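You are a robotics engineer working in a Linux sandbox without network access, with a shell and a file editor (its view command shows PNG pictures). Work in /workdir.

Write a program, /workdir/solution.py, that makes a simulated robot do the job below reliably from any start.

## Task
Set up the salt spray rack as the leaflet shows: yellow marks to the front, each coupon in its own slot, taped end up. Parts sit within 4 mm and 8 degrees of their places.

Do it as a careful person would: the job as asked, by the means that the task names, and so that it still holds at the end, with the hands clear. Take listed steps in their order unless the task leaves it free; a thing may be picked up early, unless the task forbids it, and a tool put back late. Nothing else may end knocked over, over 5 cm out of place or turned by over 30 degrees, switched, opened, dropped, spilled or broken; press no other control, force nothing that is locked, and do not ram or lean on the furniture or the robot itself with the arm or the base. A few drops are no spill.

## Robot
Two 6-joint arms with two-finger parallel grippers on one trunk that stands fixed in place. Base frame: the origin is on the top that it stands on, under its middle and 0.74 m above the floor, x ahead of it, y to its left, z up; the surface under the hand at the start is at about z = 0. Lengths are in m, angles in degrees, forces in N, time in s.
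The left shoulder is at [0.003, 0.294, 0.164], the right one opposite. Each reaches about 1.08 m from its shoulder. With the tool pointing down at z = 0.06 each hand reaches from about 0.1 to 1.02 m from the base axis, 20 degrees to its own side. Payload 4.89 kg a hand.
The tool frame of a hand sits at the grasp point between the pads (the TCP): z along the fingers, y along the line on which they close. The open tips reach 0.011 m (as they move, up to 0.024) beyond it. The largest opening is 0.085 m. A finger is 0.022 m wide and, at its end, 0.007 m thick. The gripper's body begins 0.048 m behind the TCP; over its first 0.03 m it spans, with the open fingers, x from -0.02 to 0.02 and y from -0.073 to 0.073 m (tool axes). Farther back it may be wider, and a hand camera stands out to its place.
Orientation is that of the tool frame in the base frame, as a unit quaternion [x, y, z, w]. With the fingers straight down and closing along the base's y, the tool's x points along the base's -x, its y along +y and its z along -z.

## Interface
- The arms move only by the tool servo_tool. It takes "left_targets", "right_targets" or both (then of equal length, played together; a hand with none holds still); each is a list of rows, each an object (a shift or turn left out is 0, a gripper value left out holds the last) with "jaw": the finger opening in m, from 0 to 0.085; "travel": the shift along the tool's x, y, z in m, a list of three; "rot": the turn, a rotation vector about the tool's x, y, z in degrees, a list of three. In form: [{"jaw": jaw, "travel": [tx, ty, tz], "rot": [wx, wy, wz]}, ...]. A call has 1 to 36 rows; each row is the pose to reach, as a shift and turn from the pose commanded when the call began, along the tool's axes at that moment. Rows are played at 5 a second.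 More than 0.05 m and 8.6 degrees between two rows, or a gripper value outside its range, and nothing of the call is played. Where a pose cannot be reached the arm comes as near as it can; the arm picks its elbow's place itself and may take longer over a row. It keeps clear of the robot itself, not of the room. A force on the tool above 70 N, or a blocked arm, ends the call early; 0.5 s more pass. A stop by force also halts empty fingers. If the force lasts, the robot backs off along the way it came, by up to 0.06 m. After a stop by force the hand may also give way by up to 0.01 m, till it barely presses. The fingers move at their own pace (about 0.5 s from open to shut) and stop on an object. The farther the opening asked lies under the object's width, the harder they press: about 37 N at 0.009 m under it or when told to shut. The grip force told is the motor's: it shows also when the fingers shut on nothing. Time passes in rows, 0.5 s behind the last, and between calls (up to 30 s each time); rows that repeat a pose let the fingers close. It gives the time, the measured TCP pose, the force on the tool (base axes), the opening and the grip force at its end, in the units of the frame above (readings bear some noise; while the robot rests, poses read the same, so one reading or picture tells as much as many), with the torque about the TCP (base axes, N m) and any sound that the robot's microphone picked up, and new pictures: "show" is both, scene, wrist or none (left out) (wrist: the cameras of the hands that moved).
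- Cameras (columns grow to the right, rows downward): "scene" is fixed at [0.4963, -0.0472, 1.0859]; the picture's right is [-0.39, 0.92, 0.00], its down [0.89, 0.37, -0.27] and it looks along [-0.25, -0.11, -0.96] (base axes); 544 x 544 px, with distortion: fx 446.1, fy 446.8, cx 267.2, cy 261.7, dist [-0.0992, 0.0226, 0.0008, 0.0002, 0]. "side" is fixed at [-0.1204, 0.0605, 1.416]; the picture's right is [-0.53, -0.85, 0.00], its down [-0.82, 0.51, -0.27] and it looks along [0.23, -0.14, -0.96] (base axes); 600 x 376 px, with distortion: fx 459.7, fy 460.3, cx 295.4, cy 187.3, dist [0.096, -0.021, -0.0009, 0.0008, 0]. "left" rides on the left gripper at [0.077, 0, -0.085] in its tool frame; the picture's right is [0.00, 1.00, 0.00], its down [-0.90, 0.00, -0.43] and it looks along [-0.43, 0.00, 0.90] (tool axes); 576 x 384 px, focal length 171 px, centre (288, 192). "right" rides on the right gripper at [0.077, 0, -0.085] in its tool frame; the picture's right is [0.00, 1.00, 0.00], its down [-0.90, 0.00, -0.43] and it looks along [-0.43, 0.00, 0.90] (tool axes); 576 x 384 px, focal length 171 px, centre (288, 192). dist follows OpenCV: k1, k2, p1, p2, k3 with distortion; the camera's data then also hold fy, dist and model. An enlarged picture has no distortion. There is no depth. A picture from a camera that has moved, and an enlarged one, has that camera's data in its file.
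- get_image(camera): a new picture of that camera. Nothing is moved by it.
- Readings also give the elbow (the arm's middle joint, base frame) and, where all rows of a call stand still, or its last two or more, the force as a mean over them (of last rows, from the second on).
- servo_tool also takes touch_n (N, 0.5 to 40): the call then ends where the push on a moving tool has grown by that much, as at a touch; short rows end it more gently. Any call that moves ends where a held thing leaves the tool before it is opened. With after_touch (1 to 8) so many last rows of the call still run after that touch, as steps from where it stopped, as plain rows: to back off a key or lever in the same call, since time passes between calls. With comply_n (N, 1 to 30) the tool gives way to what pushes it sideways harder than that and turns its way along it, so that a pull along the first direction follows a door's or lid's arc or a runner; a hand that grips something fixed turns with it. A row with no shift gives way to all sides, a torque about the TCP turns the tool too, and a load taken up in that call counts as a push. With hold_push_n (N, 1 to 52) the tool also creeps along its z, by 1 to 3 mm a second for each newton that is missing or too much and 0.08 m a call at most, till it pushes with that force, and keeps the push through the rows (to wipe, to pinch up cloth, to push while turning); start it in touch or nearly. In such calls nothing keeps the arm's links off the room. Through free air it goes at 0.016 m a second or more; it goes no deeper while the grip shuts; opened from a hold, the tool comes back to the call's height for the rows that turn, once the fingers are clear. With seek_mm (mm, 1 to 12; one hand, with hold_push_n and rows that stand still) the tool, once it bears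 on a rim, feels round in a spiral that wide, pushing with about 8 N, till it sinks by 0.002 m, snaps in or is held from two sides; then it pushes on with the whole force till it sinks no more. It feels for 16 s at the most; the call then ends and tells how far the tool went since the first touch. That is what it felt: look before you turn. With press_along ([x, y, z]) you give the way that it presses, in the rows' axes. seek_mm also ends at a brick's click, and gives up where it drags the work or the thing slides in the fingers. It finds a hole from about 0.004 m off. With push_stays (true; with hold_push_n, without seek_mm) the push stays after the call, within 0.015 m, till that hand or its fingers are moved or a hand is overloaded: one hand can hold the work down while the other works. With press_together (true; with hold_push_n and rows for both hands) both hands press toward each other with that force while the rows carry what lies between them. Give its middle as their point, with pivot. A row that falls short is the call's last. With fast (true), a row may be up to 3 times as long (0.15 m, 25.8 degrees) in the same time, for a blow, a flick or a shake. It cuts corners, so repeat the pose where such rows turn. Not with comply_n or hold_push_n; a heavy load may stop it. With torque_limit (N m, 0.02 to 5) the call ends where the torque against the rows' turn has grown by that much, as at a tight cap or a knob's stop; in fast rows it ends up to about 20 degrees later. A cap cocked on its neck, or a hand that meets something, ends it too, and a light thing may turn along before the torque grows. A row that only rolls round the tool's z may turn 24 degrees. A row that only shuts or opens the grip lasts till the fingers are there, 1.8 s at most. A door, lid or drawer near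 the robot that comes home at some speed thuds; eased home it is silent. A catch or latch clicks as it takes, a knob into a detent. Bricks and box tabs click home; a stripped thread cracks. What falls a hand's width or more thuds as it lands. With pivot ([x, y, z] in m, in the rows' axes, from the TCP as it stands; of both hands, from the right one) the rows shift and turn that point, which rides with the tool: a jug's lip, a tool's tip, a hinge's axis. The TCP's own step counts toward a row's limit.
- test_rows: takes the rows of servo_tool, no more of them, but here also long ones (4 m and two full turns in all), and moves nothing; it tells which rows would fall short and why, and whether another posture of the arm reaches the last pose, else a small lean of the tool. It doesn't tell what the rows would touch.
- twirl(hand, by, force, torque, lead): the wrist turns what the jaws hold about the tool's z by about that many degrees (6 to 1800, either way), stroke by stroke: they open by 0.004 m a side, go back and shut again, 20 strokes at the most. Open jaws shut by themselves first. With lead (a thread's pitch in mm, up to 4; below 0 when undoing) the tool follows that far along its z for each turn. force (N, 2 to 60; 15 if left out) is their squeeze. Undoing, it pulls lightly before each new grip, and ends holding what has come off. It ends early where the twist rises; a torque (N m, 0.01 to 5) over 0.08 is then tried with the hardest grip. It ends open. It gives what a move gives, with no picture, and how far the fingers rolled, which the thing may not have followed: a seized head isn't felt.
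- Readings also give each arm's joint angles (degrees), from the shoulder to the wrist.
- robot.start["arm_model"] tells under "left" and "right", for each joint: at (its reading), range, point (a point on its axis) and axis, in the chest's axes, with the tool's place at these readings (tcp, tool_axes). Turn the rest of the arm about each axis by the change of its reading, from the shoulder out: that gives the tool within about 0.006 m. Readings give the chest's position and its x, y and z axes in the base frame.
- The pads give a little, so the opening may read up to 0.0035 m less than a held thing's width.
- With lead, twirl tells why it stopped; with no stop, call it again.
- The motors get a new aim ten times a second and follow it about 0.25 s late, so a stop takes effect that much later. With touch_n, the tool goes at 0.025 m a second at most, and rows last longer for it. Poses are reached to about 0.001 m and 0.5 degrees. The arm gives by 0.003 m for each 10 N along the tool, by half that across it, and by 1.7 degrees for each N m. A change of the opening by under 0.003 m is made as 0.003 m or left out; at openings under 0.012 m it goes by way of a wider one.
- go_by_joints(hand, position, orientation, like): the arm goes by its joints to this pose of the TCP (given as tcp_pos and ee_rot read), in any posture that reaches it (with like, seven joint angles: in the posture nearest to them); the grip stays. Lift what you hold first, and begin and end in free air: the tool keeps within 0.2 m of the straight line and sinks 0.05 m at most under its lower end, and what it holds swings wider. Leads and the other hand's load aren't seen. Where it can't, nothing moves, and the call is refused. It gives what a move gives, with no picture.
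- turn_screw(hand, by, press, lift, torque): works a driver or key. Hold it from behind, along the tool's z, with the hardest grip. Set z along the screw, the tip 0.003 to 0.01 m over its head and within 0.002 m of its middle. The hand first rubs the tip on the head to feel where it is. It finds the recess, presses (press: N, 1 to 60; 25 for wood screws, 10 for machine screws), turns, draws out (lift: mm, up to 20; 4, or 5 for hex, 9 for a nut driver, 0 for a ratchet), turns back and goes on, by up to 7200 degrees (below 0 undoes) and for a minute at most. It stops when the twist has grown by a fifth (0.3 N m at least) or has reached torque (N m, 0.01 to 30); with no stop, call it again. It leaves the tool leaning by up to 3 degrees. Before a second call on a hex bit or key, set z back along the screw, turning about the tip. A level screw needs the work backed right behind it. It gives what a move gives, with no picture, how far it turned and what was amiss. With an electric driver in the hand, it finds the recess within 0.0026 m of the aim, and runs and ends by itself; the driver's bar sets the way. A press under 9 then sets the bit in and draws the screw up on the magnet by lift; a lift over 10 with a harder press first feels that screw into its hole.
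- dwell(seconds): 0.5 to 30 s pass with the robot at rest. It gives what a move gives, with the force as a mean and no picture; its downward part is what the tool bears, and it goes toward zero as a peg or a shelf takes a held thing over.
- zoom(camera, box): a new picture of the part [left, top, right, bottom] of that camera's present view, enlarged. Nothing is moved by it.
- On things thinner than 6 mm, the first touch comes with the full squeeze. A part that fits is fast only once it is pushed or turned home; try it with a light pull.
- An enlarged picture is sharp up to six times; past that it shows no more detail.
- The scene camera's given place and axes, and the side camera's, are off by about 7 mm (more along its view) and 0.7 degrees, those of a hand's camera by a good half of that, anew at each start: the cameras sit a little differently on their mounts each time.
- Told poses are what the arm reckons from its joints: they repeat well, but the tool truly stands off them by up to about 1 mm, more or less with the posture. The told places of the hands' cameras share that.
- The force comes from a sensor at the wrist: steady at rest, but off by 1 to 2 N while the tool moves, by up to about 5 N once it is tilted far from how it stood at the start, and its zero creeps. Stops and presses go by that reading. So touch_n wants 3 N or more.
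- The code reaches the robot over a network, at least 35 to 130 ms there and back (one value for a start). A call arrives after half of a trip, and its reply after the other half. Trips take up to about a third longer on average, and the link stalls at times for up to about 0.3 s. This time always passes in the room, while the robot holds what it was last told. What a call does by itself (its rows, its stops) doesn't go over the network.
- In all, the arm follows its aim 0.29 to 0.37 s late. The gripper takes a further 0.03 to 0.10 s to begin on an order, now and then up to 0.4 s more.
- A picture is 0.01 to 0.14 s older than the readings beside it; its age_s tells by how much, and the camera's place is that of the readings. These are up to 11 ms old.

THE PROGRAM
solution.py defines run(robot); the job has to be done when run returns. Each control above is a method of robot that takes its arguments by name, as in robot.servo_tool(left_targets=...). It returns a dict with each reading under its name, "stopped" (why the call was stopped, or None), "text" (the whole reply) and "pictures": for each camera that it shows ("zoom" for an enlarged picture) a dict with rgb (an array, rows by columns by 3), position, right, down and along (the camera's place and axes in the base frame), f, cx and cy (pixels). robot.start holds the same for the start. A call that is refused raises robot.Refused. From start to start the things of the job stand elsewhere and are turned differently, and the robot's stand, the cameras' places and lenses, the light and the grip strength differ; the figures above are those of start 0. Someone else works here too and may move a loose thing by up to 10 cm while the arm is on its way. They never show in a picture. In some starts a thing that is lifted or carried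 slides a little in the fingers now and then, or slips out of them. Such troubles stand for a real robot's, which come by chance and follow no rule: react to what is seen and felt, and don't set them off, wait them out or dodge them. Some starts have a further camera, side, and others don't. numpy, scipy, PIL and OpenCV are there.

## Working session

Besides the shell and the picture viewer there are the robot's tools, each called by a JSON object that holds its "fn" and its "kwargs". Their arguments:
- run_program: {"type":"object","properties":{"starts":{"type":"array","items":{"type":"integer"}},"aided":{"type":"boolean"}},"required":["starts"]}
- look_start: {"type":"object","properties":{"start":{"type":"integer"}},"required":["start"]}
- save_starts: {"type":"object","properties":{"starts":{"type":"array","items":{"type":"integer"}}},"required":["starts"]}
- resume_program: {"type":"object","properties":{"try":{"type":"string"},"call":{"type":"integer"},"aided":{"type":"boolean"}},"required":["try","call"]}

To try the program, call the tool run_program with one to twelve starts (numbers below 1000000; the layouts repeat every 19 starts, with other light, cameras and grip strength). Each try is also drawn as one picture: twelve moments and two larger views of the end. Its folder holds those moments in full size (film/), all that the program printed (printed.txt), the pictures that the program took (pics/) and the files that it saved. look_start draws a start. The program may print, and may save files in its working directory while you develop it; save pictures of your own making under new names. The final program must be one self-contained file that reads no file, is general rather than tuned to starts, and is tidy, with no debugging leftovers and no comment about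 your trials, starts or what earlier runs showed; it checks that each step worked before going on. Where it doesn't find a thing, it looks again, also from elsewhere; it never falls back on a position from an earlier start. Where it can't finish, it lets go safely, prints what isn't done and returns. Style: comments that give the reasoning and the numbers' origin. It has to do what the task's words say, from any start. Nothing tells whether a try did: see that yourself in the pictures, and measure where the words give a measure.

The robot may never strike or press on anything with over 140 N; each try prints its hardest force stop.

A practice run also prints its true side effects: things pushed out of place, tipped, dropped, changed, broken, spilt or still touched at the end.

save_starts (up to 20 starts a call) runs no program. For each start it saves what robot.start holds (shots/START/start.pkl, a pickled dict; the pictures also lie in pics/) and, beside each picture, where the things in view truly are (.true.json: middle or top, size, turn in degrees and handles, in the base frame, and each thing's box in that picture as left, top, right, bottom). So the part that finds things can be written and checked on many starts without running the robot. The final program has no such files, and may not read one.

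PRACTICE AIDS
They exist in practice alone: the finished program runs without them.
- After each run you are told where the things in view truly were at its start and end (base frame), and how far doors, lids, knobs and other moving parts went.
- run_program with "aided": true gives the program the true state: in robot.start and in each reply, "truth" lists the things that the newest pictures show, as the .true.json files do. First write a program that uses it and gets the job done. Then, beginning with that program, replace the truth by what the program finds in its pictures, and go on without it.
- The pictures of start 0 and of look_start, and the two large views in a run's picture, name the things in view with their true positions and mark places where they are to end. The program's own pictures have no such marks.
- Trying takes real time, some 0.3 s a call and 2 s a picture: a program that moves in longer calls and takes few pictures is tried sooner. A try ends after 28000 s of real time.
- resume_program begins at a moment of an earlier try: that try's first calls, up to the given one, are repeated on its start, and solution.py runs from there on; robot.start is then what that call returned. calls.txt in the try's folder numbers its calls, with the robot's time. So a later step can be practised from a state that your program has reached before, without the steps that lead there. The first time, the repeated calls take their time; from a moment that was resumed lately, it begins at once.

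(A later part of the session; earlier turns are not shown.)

```bash
cd /workdir; cat src/60_views.py src/65_search.py
```

```text
# ------------------------------------------------------------------ pictures
# A hand's camera in its tool frame (x right, y down, z ahead), as told.
MOUNT = pose((0.077, 0, -0.085), np.array([[0, 1, 0], [-0.9026, 0, -0.4305], [-0.4305, 0, 0.9026]]).T)
TABLE_RGB = np.array([52.0, 122.0, 175.0])


class Camera:
    """What has been found out about a camera: how it truly sits, and its colour cast."""

    def __init__(self, picture):
        self.f, self.centre = picture["f"], np.array([picture["cx"], picture["cy"]])
        self.size = np.array(picture["rgb"].shape[1::-1])
        self.error, self.gain, self.blues = np.eye(4), np.ones(3), []

    def part(self, points, margin):
        """The box to enlarge, 3.5 times at most, for points given in the camera's frame."""
        half = middle = self.size / 2
        if points is not None:
            depth = np.maximum(points[:, 2:], 0.03)
            low, high = (np.clip(extreme(self.centre + self.f * (points[:, :2] + side * margin) / depth, 0), 0, self.size)
                         for extreme, side in ((np.min, -1), (np.max, 1)))
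            half = half * np.clip(np.max((high - low) / self.size), 1 / 3.5, 1)
            middle = np.clip((low + high) / 2, half, self.size - half)
        return [int(round(v)) for v in (*(middle - half), *(middle + half))]

    def balance(self, picture):
        """Sets the gains so that the table, which fills much of a picture from high up, has its usual blue."""
        rgb = picture["rgb"][::4, ::4].reshape(-1, 3).astype(float)
        red, blue, bright = colour(rgb).T
        table = (red < -0.4) & (blue > 0.1) & (bright > 4)
        if table.sum() > 100:
            self.blues.append(np.median(rgb[table], 0))
            self.gain = TABLE_RGB / np.median(self.blues, 0)


class View:
    """A picture with its camera's pose and the solids of the robot that may be in it."""

    def __init__(self, picture, camera, tool, robot):
        self.camera, self.robot, self.f = camera, robot, picture["f"]
        axes = np.column_stack([picture[k] for k in ("right", "down", "along")])
        self.told = pose((tool @ MOUNT)[:3, 3], Rotation.from_matrix(axes).as_matrix())
        self.centre = np.array([picture["cx"], picture["cy"]]) - 0.5
        rgb = picture["rgb"] * camera.gain
        self.rgb = cv2.GaussianBlur(rgb.astype(np.float32), (0, 0), 0.8)
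        self.last = np.array(rgb.shape[1::-1]) - 1
        self.code = (np.minimum(self.rgb, 255).astype(np.int32) // 4) @ np.array([4096, 64, 1], np.int32)

    @property
    def T(self):
        return self.told @ self.camera.error

    def project(self, X):
        d = apply(inv(self.T), X)
        return self.centre + self.f * d[..., :2] / np.maximum(d[..., 2:], 1e-4)

    def shows(self, uv, margin=3):
        return np.all((uv > margin) & (uv < self.last - margin), -1)

    def at(self, image, uv):
        u, v = np.moveaxis(np.clip(uv + 0.5, 0, self.last).astype(int), -1, 0)
        return image[v, u]

    def likeness(self, paint, uv):
        return LIKENESS[paint, self.at(self.code, uv)]

    def rays(self, uv):
        return apply(self.T, np.insert((uv - self.centre) / self.f, 2, 1, -1)) - self.T[:3, 3]

    def cover(self, X):
        """The pixels (every second one) inside the outline of the points X, or next to it."""
        mask = np.zeros(self.code[::2, ::2].shape, np.uint8)
        if len(X):
            cv2.fillConvexPoly(mask, cv2.convexHull(np.clip(self.project(X) / 2, -1e4, 1e4).round().astype(np.int32)), 1)
        return cv2.dilate(mask, None) > 0

    @cached_property
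    def unblocked(self):
        """The pixels in which the robot is not before the table, worked out for every eighth."""
        u, v = np.meshgrid(np.arange(3.5, self.last[0], 8), np.arange(3.5, self.last[1], 8))
        ray, eye = self.rays(np.column_stack([u.ravel(), v.ravel()])), self.T[:3, 3]
        X = eye + ray * (eye[2] / np.maximum(-ray[:, 2:], 0.05))
        seen = (self.sees(X, []) & (ray[:, 2] < -0.05)).reshape(u.shape).astype(np.uint8)
        return cv2.resize(seen, self.code.shape[::-1], interpolation=cv2.INTER_NEAREST) > 0

    def sees(self, X, solids):
        """Which points lie in the picture with neither the solids nor the robot before them."""
        seen, eye = self.shows(self.project(X)), self.T[:3, 3]
        if seen.any():
            middle = X[seen].mean(0)
            spread = norm(X[seen] - middle).max()
            for s in solids + self.robot:
                t = np.clip((s.T[:3, 3] - eye) @ (middle - eye) / np.sum((middle - eye) ** 2), 0, 1)
                if norm(eye + t * (middle - eye) - s.T[:3, 3]) < norm(s.reach) * (1 + spread / norm(middle - eye)) + t * spread:
                    seen &= ~s.blocks(eye, X)
        return seen


# ------------------------------------------------------------------ fitting a thing to its edges
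PEAKS = 4


class Edges:
    """A thing's edge points in one view, each with the picture's edges within `reach` (m) of it."""

    def __init__(self, view, look, T, solids, reach):
        eye = view.T[:3, 3]
        i, outward, crease = look.outline(apply(inv(T), eye))
        seen = view.sees(apply(T, look.rim[i]), solids + [s.moved(T) for s in look.solids])
        i, outward, self.crease = i[seen], outward[seen], crease[seen]
        self.view, self.X = view, apply(T, look.rim[i])
        if not len(i):
            return
        uv = view.project(self.X)
        along = unit(view.project(apply(T, look.rim[i] + 1e-5 * look.tangent[i])) - uv)
        out = along[:, ::-1] * [1, -1]
        out *= np.sign(np.sum(out * (view.project(apply(T, look.rim[i] + 1e-5 * outward)) - uv), 1))[:, None]
        # How the point moves along `out` in the picture (px) for a shift in the room (m).
        self.rate = np.column_stack([np.sum(out * (view.project(self.X + d) - uv), 1) / 1e-5 for d in 1e-5 * np.eye(3)])
        self.scale = view.f / norm(self.X - eye)
        wide = int(min(reach * self.scale.mean(), 60)) + 4
        steps = np.arange(-wide, wide + 1)
        line = uv[:, None] + steps[:, None] * out[:, None]
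        rgb = np.mean([cv2.remap(view.rgb, (line + k * along[:, None]).astype(np.float32), None, cv2.INTER_LINEAR,
                                 borderMode=cv2.BORDER_REPLICATE) for k in (-1.5, 0, 1.5)], 0)
        # A change of hue counts for more than one of brightness, which shadows make as well.
        change = rgb[:, 2:] - rgb[:, :-2]
        change = norm(change - 0.6 * change.mean(-1, keepdims=True))
        a, b, c = change[:, :-2], change[:, 1:-1], change[:, 2:]
        inside, outside = (view.likeness(look.rim_paint[i, None], line[:, 2:-2] + k * out[:, None]) for k in (-2.2, 2.2))
        merit = (b >= a) * (b > c) * b * b / (b * b + 4 ** 2) * (0.3 + 0.7 * inside)
        merit *= np.where(self.crease[:, None], 0.4, 1 - 0.4 * outside) * view.shows(line[:, 2:-2], 2)
        offset = steps[2:-2] + 0.5 * (a - c) / np.minimum(a - 2 * b + c, -1e-6)
        best = np.argsort(-merit, 1)[:, :PEAKS]
        self.offset, self.merit = np.take_along_axis(offset, best, 1), np.take_along_axis(merit, best, 1)
        self.full = np.where(self.crease, 0.4, 1.0)

    def slopes(self, F):
        """The points' moves in the picture for small shifts and turns along and about the axes of F."""
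        return np.hstack([self.rate @ F[:3, :3], np.cross(self.X - F[:3, 3], self.rate) @ F[:3, :3]])


def slack(shifts, turns):
    """How far a pose may be off along (mm) and about (degrees) the three axes."""
    return np.concatenate([np.array(shifts) / 1000, np.radians(turns)])


def align(edges, J, reach, tries):
    """The unknowns z (in units of their slack) that lay most edge points on edges; J is px per unit.

    Each try draws the points to the edges near them, in a range that narrows to a
    pixel; several tries keep a line from settling on its neighbour."""
    offset, merit, scale = (np.concatenate([getattr(e, k) for e in edges]) for k in ("offset", "merit", "scale"))
    rng = np.random.default_rng(0)
    z = rng.normal(size=(tries, J.shape[1]))
    z *= np.minimum(1, rng.uniform(0, 0.7 * reach, tries) / (np.std(z @ J.T / scale, 1) + 1e-9))[:, None]
    z[0] = 0
    for width in np.geomspace(0.35 * reach, 0.00025, 9):
        sigma = np.hypot(width * scale, 0.8)
        miss = offset - (z @ J.T)[..., None]
        near = merit * np.exp(-0.5 * (miss / sigma[:, None]) ** 2)
        # Neighbouring points share their errors, so ten of them count as one.
        weight = 0.1 / (near.sum(-1) + 0.2) / sigma ** 2
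        H = (J.T * (weight * near.sum(-1))[:, None]) @ J + np.eye(J.shape[1])
        z += np.linalg.solve(H, ((weight * np.sum(near * miss, -1)) @ J - 0.3 * z)[..., None])[..., 0]
    return z[np.argmax(near.max(-1).sum(-1) - 0.5 * np.sum(z * z, 1))]


def fit(look, T, views, solids, play, axes=None, reach=0.008):
    """The pose near T that suits the views best; `play` is the slack about `axes` (default: its own)."""
    while True:
        edges = [e for e in (Edges(v, look, T, solids, reach) for v in views) if len(e.X)]
        if not edges:
            return T
        F = T @ shift(*look.centre) if axes is None else axes
        z = align(edges, np.vstack([e.slopes(F) for e in edges]) * play, reach, 24 if reach > 0.002 else 1)
        T = F @ small(z * play) @ inv(F) @ T
        if reach < 0.002:
            return T
        reach /= 2.5


def colours(look, T, view, solids):
    """For each point on a thing's faces: how squarely the view shows it, and how well its colour suits."""
    X = apply(T, look.spot)
    facing = np.sum(look.spot_normal @ T[:3, :3].T * unit(view.T[:3, 3] - X), 1).clip(0)
    facing *= view.sees(X, solids + [s.moved(T) for s in look.solids])
    return facing, view.likeness(look.spot_paint, view.project(X))


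def agreement(look, T, views, solids):
    """How much of the thing is in view, and the shares of its edges and colours that are found there."""
    found = due = painted = spots = 0
    for view in views:
        e = Edges(view, look, T, solids, 0.001)
        if len(e.X):
            sigma = np.hypot(0.0005 * e.scale, 1)[:, None]
            found += np.sum(np.max(e.merit * np.exp(-0.5 * (e.offset / sigma) ** 2), 1))
            due += e.full.sum()
        facing, suits = colours(look, T, view, solids)
        painted += facing @ suits
        spots += facing.sum()
    return due, found / max(due, 1), painted / max(spots, 1)


STANDING = slack((8, 8, 0), (0, 0, 5))
# The task gives the hand cameras' error as about 4 mm and 0.4 degrees.
MOUNT_SLACK = slack((5, 5, 5), (0.5, 0.5, 0.5))


def calibrate(things, views, hiding):
    """Fits the places of standing things and the cameras' errors together.

    A camera's error turns with its hand while the things stay, so views from
    different sides tell the two apart."""
    cameras = list({id(v.camera): v.camera for v in views}.values())
    for reach in (0.016, 0.008, 0.004, 0.002, 0.001):
        edges, rows = [], []
        for i, thing in enumerate(things):
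            for view in views:
                e = Edges(view, thing.look, thing.T, hiding(thing), reach)
                if len(e.X):
                    J = np.zeros((len(e.X), len(things) + len(cameras), 6))
                    J[:, i] = e.slopes(thing.T) * STANDING
                    J[:, len(things) + cameras.index(view.camera)] = -e.slopes(view.T) * MOUNT_SLACK
                    edges.append(e)
                    rows.append(J.reshape(len(J), -1))
        if not edges:
            return
        z = align(edges, np.vstack(rows), reach, 1).reshape(-1, 6)
        for thing, step in zip(things, z):
            thing.T = thing.T @ small(step * STANDING)
        for camera, step in zip(cameras, z[len(things):]):
            camera.error = camera.error @ small(step * MOUNT_SLACK)


# ------------------------------------------------------------------ finding things
TABLE = PAINT_NAMES.index("table")


def table_extent(views):
    """The blue top's near, far, right and left edge. Walls stand on the last three."""
    x, y = np.meshgrid(np.arange(-0.4, 1.1, 0.005), np.arange(-1.2, 1.2, 0.005), indexing="ij")
    blue = seen = 0
    for view in views:
        uv = view.project(np.stack([x, y, 0 * x], -1))
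        clear = view.shows(uv) & view.at(view.unblocked, uv)
        seen, blue = seen + clear, blue + clear * (view.likeness(TABLE, uv) > 0.5)
    top = cv2.morphologyEx((blue > 0.4 * seen).astype(np.uint8), cv2.MORPH_OPEN, np.ones((5, 5)))
    # A row or column belongs to the table if 15 cm of it are blue.
    rows, columns = x[top.sum(1) >= 30, 0], y[0, top.sum(0) >= 30]
    if not (len(rows) and len(columns)):
        raise Trouble("the table top is not in view")
    # Whatever is hidden, it reaches at least round the feet of mast and arms.
    return np.array([min(rows.min(), -0.05), rows.max(), min(columns.min(), -0.52), max(columns.max(), 0.52)])


class Clues:
    """Where a view has colours of `look` that neither the table nor a known thing accounts for."""

    def __init__(self, view, look, known, table):
        self.view, self.look = view, look
        code = view.code[::2, ::2]
        top = np.stack(np.meshgrid(np.linspace(*table[:2], 30), np.linspace(*table[2:], 30), 0), -1).reshape(-1, 3)
        usable = view.unblocked[::2, ::2] & view.cover(top[apply(inv(view.T), top)[:, 2] > 0.02])
        new = 1 - LIKENESS[TABLE, code]
        for thing in known:
            if not view.shows(view.project(apply(thing.T, thing.look.spot))).any():
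                continue
            if thing.kind is LEAFLET:  # its drawings show every part
                usable &= ~view.cover(apply(thing.T, [*thing.look.corners, (-0.21, 0.097, 0), (0.21, 0.097, 0)]))
                continue
            for block in thing.look.blocks:
                inside = view.cover(apply(thing.T, np.vstack([block.low, block.top])))
                new[inside] *= 1 - LIKENESS[PAINT_NAMES.index(block.paint), code[inside]]
        # A pixel speaks for the thing if it has its colour and is new, and against it if it has not.
        paints, self.layer = np.unique(look.spot_paint, return_inverse=True)
        like = np.array([LIKENESS[paint, code] for paint in paints])
        self.maps = np.pad(usable * (like * (new - 0.15) - 0.45 * (1 - like)), ((0, 0), (1, 1), (1, 1)))
        lens = np.array([[view.f, 0, view.centre[0] + 3], [0, view.f, view.centre[1] + 3], [0, 0, 2]])
        self.onto_maps = lens @ inv(view.T)[:3]

    def gain(self, T, spots):
        """The clues that the thing would cover in each of the poses T, judged by its first so many points."""
        P, N = self.look.spot[:spots], self.look.spot_normal[:spots]
        u, v, w = (self.onto_maps @ T).astype(np.float32).transpose(1, 0, 2) @ np.insert(P, 3, 1, 1).T.astype(np.float32)
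        w = np.maximum(w, 0.1)
        u, v = ((a / w).clip(0, n - 1).astype(np.int32) for a, n in zip((u, v), self.maps.shape[:0:-1]))
        eye = np.einsum("ki,kij->kj", self.view.T[:3, 3] - T[:, :3, 3], T[:, :3, :3])
        area = np.maximum(eye @ N.T - np.sum(P * N, 1), 0).astype(np.float32) / (w * w * w)
        return np.mean(area * self.maps[self.layer[:spots], v, u], 1)


def turns(vectors):
    T = np.tile(np.eye(4), (len(vectors), 1, 1))
    T[:, :3, :3] = Rotation.from_rotvec(vectors).as_matrix()
    return T


def candidates(look, clues, area, lie, rng):
    """Poses whose colours suit the clues, with their gains, best first; `lie` is how it lies, or None for anyhow.

    Random poses all over `area` are sifted with ever more points of the thing,
    and the best of them climb on by random steps."""
    def best(T, spots, n):
        # No one patch of the table gets more than a fifth of the places: it may only look alike.
        T = T[np.argsort(-sum(c.gain(T, spots) for c in clues))[:10 * n]]
        patches = np.floor((T[:, :2, :3] @ look.centre + T[:, :2, 3]) / (2 * look.size)) @ (1, 1000)
        rank = np.zeros(len(T))
        for patch in set(patches):
            rank[patches == patch] = np.arange(np.sum(patches == patch))
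        return T[rank < n / 5][:n]

    def lowest(T):
        return np.min(T[:, 2, :3] @ look.corners[::1 + len(look.corners) // 50].T + T[:, 2, 3:], 1)

    near, far, right, left = area
    anyhow = lie is None
    n = int(np.clip((far - near) * (left - right) * (3e5 if anyhow else 4e4), 3000, 1.5e5))
    T = turns(rng.uniform(0, 2 * np.pi, (n, 1)) * UP) @ (turns(rng.normal(size=(n, 3)) * 1.5) if anyhow else lie)
    T[:, 2, 3] += rng.exponential(0.012, n) * anyhow - lowest(T)
    T[:, :2, 3] = rng.uniform((near, right), (far, left), (n, 2)) - T[:, :2, :3] @ look.centre
    T = best(best(T, 24, 2000), 120, 60 if anyhow else 30)
    free = np.array([1] * 6 if anyhow else [1, 1, 0, 0, 0, 1])
    for size in np.geomspace(0.5, 0.03, 14 if anyhow else 9):
        step = rng.normal(size=(len(T) * 24, 6)) * free * size * rng.uniform(0.2, 1, (len(T) * 24, 1))
        step[::24] = 0
        step[1::24], step[2::24], step[3::24] = np.pi * np.eye(6)[3:] * free  # end for end
        tried = np.repeat(T, 24, 0) @ shift(*look.centre)
        middles = tried[:, :3, 3] + step[:, :3] * look.size * 0.6
        tried = turns(step[:, 3:]) @ tried
        tried[:, :3, 3] = middles - tried[:, :3, :3] @ look.centre
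        tried[:, 2, 3] -= np.minimum(lowest(tried), 0)
        gain = sum(c.gain(tried, 200) for c in clues).reshape(-1, 24)
        order = np.argsort(-gain.max(1))[:max(30, int(0.85 * len(T)))]
        T, gain = tried.reshape(-1, 24, 4, 4)[order, gain.argmax(1)[order]], gain.max(1)[order]
    return zip(gain, T)
```

```bash
cd /workdir; cat src/70_scene.py src/75_body.py
```

```text
# ------------------------------------------------------------------ what is where
# How far a thing may be from where it is thought to be: as it stood (about upright
# axes), after a fall (about its own) and between the pads (about the tool's).
AT_REST = slack((3, 3, 0.5), (1.5, 1.5, 3))
ANYHOW = slack((5, 5, 5), (8, 8, 8))
IN_JAWS = slack((6, 1, 8), (2, 6, 3))
# A score is the share of a thing's edges times that of its colours which the views bear out.
# Close views give about 0.5 to 0.8 where it is and under 0.2 where it is not; far ones less.
LIKELY, SURE = 0.13, 0.3
MARKS = [PAINT_NAMES.index(paint) for paint in ("yellow", "tape", "cap")]


def offset(kind, A, B):
    """How far apart two poses of a thing are, for all that one can see: (m at its middle, degrees)."""
    far = norm(apply(A, kind.look.centre) - apply(B, kind.look.centre))
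    if kind.round:
        return far, angle(A[:3, 2], B[:3, 2])
    return far, min(gap(A @ a, B)[1] for a in kind.alike)


def within(kind, A, B, far, turned):
    return bool(np.all(np.less(offset(kind, A, B), (far, turned))))


class Scene:
    """The things on the table, as the pictures have shown them."""

    def __init__(self):
        kinds = (LEAFLET, BASE, FULL_STAND, REST, COMB, COMB, FUNNEL, FUNNEL, COLLECTOR, COLLECTOR, *COUPONS)
        self.things = [Thing(kind) for kind in kinds]
        self.leaflet, self.base, self.stand, self.rest = self.things[:4]
        self.parts = self.things[4:]
        self.table = None
        self.rng = np.random.default_rng(0)

    def known(self, *but):
        return [t for t in self.things if t.known and t not in but]

    def lost(self):
        return [t for t in self.things if not t.known]

    def hiding(self, thing):
        return [s.moved(t.T) for t in self.known(thing) for s in t.look.solids]

    def obstacles(self, *but):
        return [s for t in self.things if t.T is not None and t not in but for s in t.solids()]

    def put(self, thing, T):
        # A round thing's x axis is kept level, so that level grasps are among its turns.
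        if thing.kind.round:
            T = frame(T[:3, 3], T[:3, 2], np.cross(UP, T[:3, 2]) if abs(T[2, 2]) < 0.98 else (1, 0, 0))
        thing.T, thing.known = T, True

    def match(self, thing, T, views, play, axes=None, reach=0.008):
        """The score and pose of the best fit near T, and how many edge points the views show."""
        hiding = self.hiding(thing)
        if play is None or thing not in self.parts:
            play, axes = STANDING, pose(apply(T, thing.look.centre))
        T = fit(thing.look, T, views, hiding, play, axes, reach)
        shown, edges, colours = agreement(thing.look, T, views, hiding)
        return edges * colours * min(shown / 25, 1), T, shown

    def best(self, thing, starts, views, play, axes=None, reach=0.008):
        return max((self.match(thing, T, views, play, axes, reach) for T in starts), key=lambda m: m[0])[:2]

    def refit(self, thing, views, play=AT_REST):
        """Brings a thing's pose up to date if the views bear it out; tells whether they do.

        Lines that run side by side are easily mistaken, so it stays near its pose unless one farther off is clearly better."""
        near, far = (self.match(thing, thing.T, views, play, pose(thing.middle()), reach) for reach in (0.002, 0.008))
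        score, T, _ = far if far[0] > 1.2 * near[0] else near
        # Less is asked of things that only shift on their foot, and that others hide in part.
        if score < (SURE if thing in self.parts and play is not None else LIKELY):
            return False
        self.put(thing, T)
        return True

    def tell_ends(self, thing, views):
        """Turns a thing end for end, about any of its axes, if the views have its mark elsewhere.

        A mark counts for a pose where it is seen, and against it where it ought to be."""
        look, hiding = thing.look, self.hiding(thing)
        mark = np.isin(look.spot_paint, MARKS)

        def evidence(T):
            return sum(facing[mark] @ (suits[mark] - 0.3) for facing, suits in (colours(look, T, v, hiding) for v in views))

        axes = "xyz" if thing in self.parts else "z"
        turned = max((thing.T @ shift(*look.centre) @ turn(axis, 180) @ shift(*-look.centre) for axis in axes), key=evidence)
        if evidence(turned) > evidence(thing.T) + 0.5:
            self.put(thing, turned)

    def refit_held(self, thing, tool, view):
        """The pose of a held thing, which may have slid down between the pads or swung; None if not seen."""
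        down = unit(tool[2, 1] * tool[:3, 1] - UP)
        found = [(0, thing.T)]
        for swing in (0, -15, 15, -30, 30, -45, 45):
            if max(score for score, _ in found) < 0.45:
                swung = tool @ turn("y", swing) @ inv(tool) @ thing.T
                starts = [pose(slid * down) @ swung for slid in (0, 0.008, 0.016, 0.024, -0.008)]
                score, T = self.best(thing, starts, [view], IN_JAWS, tool)
                found.append((score * (1 - abs(swing) / 120), T))  # the wider the swing, the less likely
        score, T = max(found, key=lambda f: f[0])
        return T if score >= (LIKELY + SURE) / 2 else None

    def review(self, views, X):
        """Marks the things near the point X as lost that the views show not to be there."""
        near = [t for t in self.known() if norm(t.middle()[:2] - X[:2]) < 0.2 + t.look.size]
        for thing in near:
            score, T, shown = self.match(thing, thing.T, views, AT_REST, pose(thing.middle()))
            thing.known = shown < 50 or (score >= LIKELY and within(thing.kind, T, thing.T, 0.008, 10))

    def possible(self, thing, T):
        """Whether a thing could be at T: between the walls, and in no other thing deeper than its seat lets it."""
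        P = apply(T, thing.look.spot[:60])
        if np.any(P[:, :2].max(0) > self.table[1::2] + 0.03) or P[:, 1].min() < self.table[2] - 0.03:
            return False
        for other_thing in self.known(thing):
            inside = np.min([s.distance(P) for s in other_thing.solids()], 0) < 0.001
            if inside.mean() > (0.55 if thing in self.parts and other_thing.kind is not thing.kind else 0.2):
                return False
        return True

    def find(self, thing, views, area, hints=(), tumbled=False, least=LIKELY):
        """Searches the views for a thing: colours and hints say roughly where it may be, edges settle it."""
        if not views:
            return False
        clues = [Clues(view, thing.look, self.known(thing), self.table) for view in views]
        found = [self.match(thing, T, views, ANYHOW) for T in hints]
        starts = []
        for lie in [*thing.kind.lies, None] if tumbled and thing in self.parts else [np.eye(4)]:
            own = []
            for gain, T in candidates(thing.look, clues, area, lie, self.rng):
                if len(own) < 6 and not any(within(thing.kind, T, old, 0.2 * thing.look.size, 12) for _, old, _ in own):
                    own.append((gain, T, ANYHOW if lie is None else None))
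            starts += own
        enough = max(0, 0.4 * max(start[0] for start in starts))
        found += [self.match(thing, T, views, play, reach=0.012 + 0.04 * thing.look.size) for gain, T, play in starts if gain > enough]
        found = [(score, T) for score, T, _ in found if score >= least and self.possible(thing, T)]
        if found:
            self.put(thing, max(found, key=lambda f: f[0])[1])
        return bool(found)

    def take_stock(self, views):
        """Finds all but the coupons, and with that how the cameras truly sit.

        Till they are set right all scores are low, so the things that are hardest to mistake come first."""
        others = (LEAFLET, BASE, FULL_STAND, REST, COMB, FUNNEL, COLLECTOR)
        for kinds, least in (((FUNNEL,), 0.08), ((LEAFLET, BASE), LIKELY), (others, 0.2), (others, 0.25)):
            things = [thing for thing in self.things if thing.kind in kinds]
            for thing in things:
                thing.known = thing.known and self.match(thing, thing.T, views, None)[0] >= least
            for thing in things:
                if not thing.known and not self.find(thing, views, self.table, least=least):
                    thing.T = None
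            calibrate(self.known(), views, self.hiding)

    def vacant_holders(self):
        return [T for T in self.stand.T @ HOLDERS if all(norm(t.T[:3, 3] - T[:3, 3]) > 0.01 for t in self.known())]

    def sort_coupons(self, views):
        """Tells by their colours which coupon stands in which holder of the stand."""
        self.stand.kind = STAND
        coupons, spots = [t for t in self.things if t.kind in COUPONS], list(self.stand.T @ HOLDERS)
        hiding = [self.hiding(None) + [s.moved(beside) for beside in spots if beside is not T for s in COUPONS[0].solids]
                  for T in spots]
        suits = [[agreement(t.look, T, views, solids)[2] for T, solids in zip(spots, hiding)] for t in coupons]
        for i, j in zip(*linear_sum_assignment(suits, maximize=True)):
            self.put(coupons[i], spots[j])
        for coupon in coupons:
            coupon.known = self.refit(coupon, views)


# ------------------------------------------------------------------ getting about and looking
# An empty hand travels 20 mm above whatever stands loose (79 mm at most), so that it does
# not matter if something has been moved there. Until the leaflet is found it stays above that.
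OVER_LOOSE, OVER_LEAFLET = 0.1, 0.29
# A load is carried low and slowly (m a row), so that it does not get far if it slips out.
TRAVEL_STEP, CARRY_STEP = 0.045, 0.022
# Postures with the hand high up, in which an arm can wait; at HOME it is over its own side.
PARKS = np.array([(q1, q2, q3, q2 + q3, 90, 0) for q1 in range(-120, 151, 15)
                  for q2, q3 in ((0, 50), (-20, 70), (-40, 90), (-20, 95), (15, 40))], float)
HOME = np.array([0.0, -20, 70, 50, 90, 0])


class Grip:
    """What a hand holds; T is the tool's pose in the thing's frame, as in a Grasp."""

    def __init__(self, hand, thing, width, T):
        self.hand, self.thing, self.width, self.T = hand, thing, width, T


def patch(X, reach):
    """Points on a square of the table about X, at the height of things that lie on it."""
    return np.array([(X[0] + a, X[1] + b, 0.03) for a in (-reach, 0, reach) for b in (-reach, 0, reach)])


class Body(Arms):
    """The robot in its scene: it looks at things and finds its way round them."""

    def __init__(self, robot):
        super().__init__(robot)
        self.scene, self.grip = Scene(), None
        self.cameras = {hand: Camera(robot.start["pictures"][hand]) for hand in HANDS}
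        self.busy = HANDS[0]  # the hand that travelled last
        self.may_swing = False  # not before it has been seen what stands near the shoulders

    def call(self, name, **arguments):
        reply = super().call(name, **arguments)
        if self.grip:
            self.grip.thing.T = self.tool(self.grip.hand) @ inv(self.grip.T)
            if "left the tool" in (reply.get("stopped") or ""):
                name = self.grip.thing.name
                self.lose()
                raise Trouble(f"the {name} has slipped out")
        return reply

    def lose(self):
        """Opens the hand and takes its part to be somewhere on the table below."""
        grip, self.grip = self.grip, None
        grip.thing.T = shift(z=-apply(grip.thing.T, grip.thing.look.corners)[:, 2].min()) @ grip.thing.T
        self.set_jaw(grip.hand, grip.width + PLAY)

    def holds(self, hand):
        return self.grip is not None and self.grip.hand == hand

    def floor(self, hand):
        return 0 if self.holds(hand) else OVER_LOOSE if self.scene.leaflet.known else OVER_LEAFLET

    def space(self, hand, alone=False):
        """The room that an arm has now; `alone` leaves the other arm out."""
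        thing = load = None
        if self.holds(hand):
            thing = self.grip.thing
            load = np.column_stack([apply(inv(self.grip.T), thing.kind.spheres[:, :3]), thing.kind.spheres[:, 3]])
        solids, q = self.scene.obstacles(thing), self.joints(hand)
        return Space(hand, self.jaw(hand), solids, self.scene.table,
                     swing(hand, q, solids) if self.may_swing else (q[0] - 0.5, q[0] + 0.5),
                     None if alone else self.joints(other(hand)), load)

    def swings(self, move=None):
        """How far each arm can swing now, or once a move has been made."""
        postures, solids = {hand: self.joints(hand) for hand in HANDS}, self.scene.obstacles(move and move.thing)
        if move:
            postures[move.hand] = solve_arm(move.hand, move.put)[0]
            solids += [s.moved(move.place.rest()) for s in move.thing.kind.solids]
        return {hand: swing(hand, postures[hand], solids) for hand in HANDS}

    def drive(self, hand, q, detours=True):
        """Moves an arm into a posture; tells whether there was a way. It halts at each corner, not to cut it."""
        legs = self.space(hand).route(self.joints(hand), q, self.floor(hand), detours)
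        for leg in legs or []:
            self.follow(hand, skeleton(hand, stretch(leg, 0.004))[0], CARRY_STEP if self.holds(hand) else TRAVEL_STEP,
                        rest=2 * (leg is legs[-1]))
        return bool(legs)

    def parks(self, hand, poses):
        """Postures, best first, in which the other arm is high up and lets this one into the poses."""
        idle, now = other(hand), self.joints(other(hand))
        goals = solve_arm(hand, poses)
        goals = goals[~np.isnan(goals[:, 0])]
        Q = np.vstack([goals, stretch([self.joints(hand), *goals], 0.08)])

        def room(q):
            return Space(hand, OPEN, [], self.scene.table, neighbour=q).gaps(Q)[:, 2]

        wanted = np.minimum(room(None), 0.03) - 0.005
        if np.all(room(now) >= wanted) and self.tool(idle)[2, 3] > 0.33:
            return [now]
        space = self.space(idle, alone=True)
        parks = np.unique(space.swung(PARKS + [0, 0, 0, 0, 0, now[5]]), axis=0)
        parks = [(room(q), q) for q in parks[space.roomy(parks, OVER_LEAFLET)]]
        parks.sort(key=lambda park: (max(np.max(wanted - park[0]), 0), norm((park[1] - now) * SWEEP)))
        return [q for rooms, q in parks if rooms[0] > -0.004][:6]

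    def park(self, hand, postures):
        return any(np.array_equal(q, self.joints(hand)) or self.drive(hand, q, detours)
                   for detours, count in ((False, 6), (True, 2)) for q in postures[:count])

    def travel(self, hand, T, then=()):
        """Takes a hand to the pose T, with room for the poses that come `then`; tells whether it got there."""
        q = solve_arm(hand, T)[0]
        if np.isnan(q).any():
            return False
        if self.holds(other(hand)):  # that arm is to stay as it is
            return self.drive(hand, q)
        self.busy = hand
        for turn_home in ((), (hand, other(hand), hand)):  # if the arms bar each other, both draw back first
            for arm in turn_home:
                self.drive(arm, self.space(arm).swung(HOME + [0, 0, 0, 0, 0, self.joints(arm)[5]]))
            parks = self.parks(hand, [T, *then])
            if not parks:
                break
            if self.park(other(hand), parks) and self.drive(hand, q):
                return True
        return False

    def look(self, hand, points=None, margin=0.015):
        """A view through the hand's camera, enlarged to the points if any are given."""
        camera, tool = self.cameras[hand], self.tool(hand)
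        part = camera.part(None if points is None else apply(inv(tool @ MOUNT), points), margin)
        picture = self.call("zoom", camera=hand, box=part)["pictures"]["zoom"]
        if tool[2, 3] > OVER_LEAFLET:
            camera.balance(picture)
        robot = (arm_solids(hand, self.joints(hand), [], 0.01)[:-1] + MAST
                 + arm_solids(other(hand), self.joints(other(hand)), hand_spheres(OPEN), 0.01)
                 + [Solid(tool @ shift(*s[:3]), (0, 0, 0), s[3], True) for s in hand_spheres(self.jaw(hand))[:-3]])
        return View(picture, camera, tool, robot)

    def around(self, points, distance, count, hands=HANDS, slopes=(45, 58, 72), subject=None, margin=0.015):
        """Up to `count` views of the points from `distance` away, from sides that are open and differ.

        The sides are drawn anew each time, so that a second look shows something new."""
        rng, X = self.scene.rng, (points.min(0) + points.max(0)) / 2
        a, e = (np.radians(v).ravel() for v in np.meshgrid(np.arange(0, 360, 30) + rng.uniform(0, 30), slopes))
        sights = np.column_stack([np.cos(a) * np.cos(e), np.sin(a) * np.cos(e), -np.sin(e)])
        near = [s for s in self.scene.hiding(subject) + MAST + list(FOOT.values()) if s.distance(X) < distance]
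        hidden = np.array([np.any([s.blocks(X - distance * d, points) for s in near] + [[False] * len(points)], 0).mean()
                           for d in sights])
        # The points are put 15 degrees above the picture's middle, clear of the fingers.
        tools = np.array([frame(X - distance * d, d, np.cross(d, UP)) @ turn("z", roll) @ turn("x", -15) @ inv(MOUNT)
                          for d in sights for roll in (0, 90, 180, 270)])
        sights, cost = np.repeat(sights, 4, 0), np.repeat(5 * hidden, 4) + 1 + tools[:, 2, 2]
        Q = {hand: solve_arm(hand, tools) for hand in hands}
        costs = {hand: np.where(self.space(hand, alone=True).roomy(Q[hand], self.floor(hand)), cost, np.inf) for hand in hands}
        views = []
        for _ in range(count + 2):
            total = {h: costs[h] + np.nan_to_num(norm((Q[h] - self.joints(h)) * SWEEP)) + (h != self.busy) for h in hands}
            hand = min(hands, key=lambda h: total[h].min())
            i = total[hand].argmin()
            if len(views) == count or np.isinf(total[hand][i]):
                break
            if self.jaw(hand) < 0.05:
                self.set_jaw(hand, 0.06)
            if self.travel(hand, tools[i]):
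                views.append(self.look(hand, points, margin))
            for h in hands:
                costs[h] += 3 * np.exp(-(angle(sights, sights[i]) / (0.7 * (90 - np.mean(slopes)) + 12)) ** 2)
        return views

    def sweep(self, times=2, views=()):
        """Adds views from high up until each spot of the table has been seen so many times, or cannot be."""
        near, far, right, left = self.scene.table
        X = np.stack(np.meshgrid(np.arange(near + 0.02, far, 0.05), np.arange(right + 0.02, left, 0.05), 0.03), -1).reshape(-1, 3)
        views, things, offers = list(views), self.scene.leaflet.solids() if self.scene.leaflet.known else [], []

        def worth(eye, seen):  # beyond half a metre things get too small
            return seen * np.minimum(0.5 / norm(X - eye), 1) ** 2

        for hand in HANDS:
            space = self.space(hand, alone=True)
            Q = space.draw(self.scene.rng, 1500)
            Q = Q[np.abs(skeleton(hand, Q)[0][:, 2, 3] - 0.37) < 0.12]
            fixed = things + MAST + arm_solids(other(hand), self.joints(other(hand)), [], 0.01)[:3]
            for q in Q[space.roomy(Q, self.floor(hand))][:120]:
                tool = skeleton(hand, q)[0][0]
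                eye, (x, y, z) = (tool @ MOUNT)[:3, 3], apply(inv(tool @ MOUNT), X).T
                seen = (np.abs(x) < z) & (y > -z) & (y < 0.15 * z)  # the part of the picture above the fingers
                for s in fixed + arm_solids(hand, q, [], 0.01)[:5]:
                    seen[seen] = ~s.blocks(eye, X[seen])
                offers.append((hand, q, tool, eye, worth(eye, seen)))
        need = times - sum(worth(view.T[:3, 3], view.sees(X, things)) for view in views) + np.zeros(len(X))
        for _ in range(16):
            gains = [np.minimum(need.clip(0), offer[4]).sum() for offer in offers]
            if max(gains, default=0) < 6:
                break
            hand, _, tool, eye, shown = offers.pop(np.argmax([gain / (2 + norm((q - self.joints(h)) * SWEEP) + (h != self.busy))
                                                              for gain, (h, q, *_) in zip(gains, offers)]))
            if self.travel(hand, tool):
                views.append(self.look(hand, X[shown > 0], 0.03))
                need -= worth(eye, views[-1].sees(X, things))
                offers = [offer for offer in offers if norm(offer[3] - eye) > 0.06]
        return views
```

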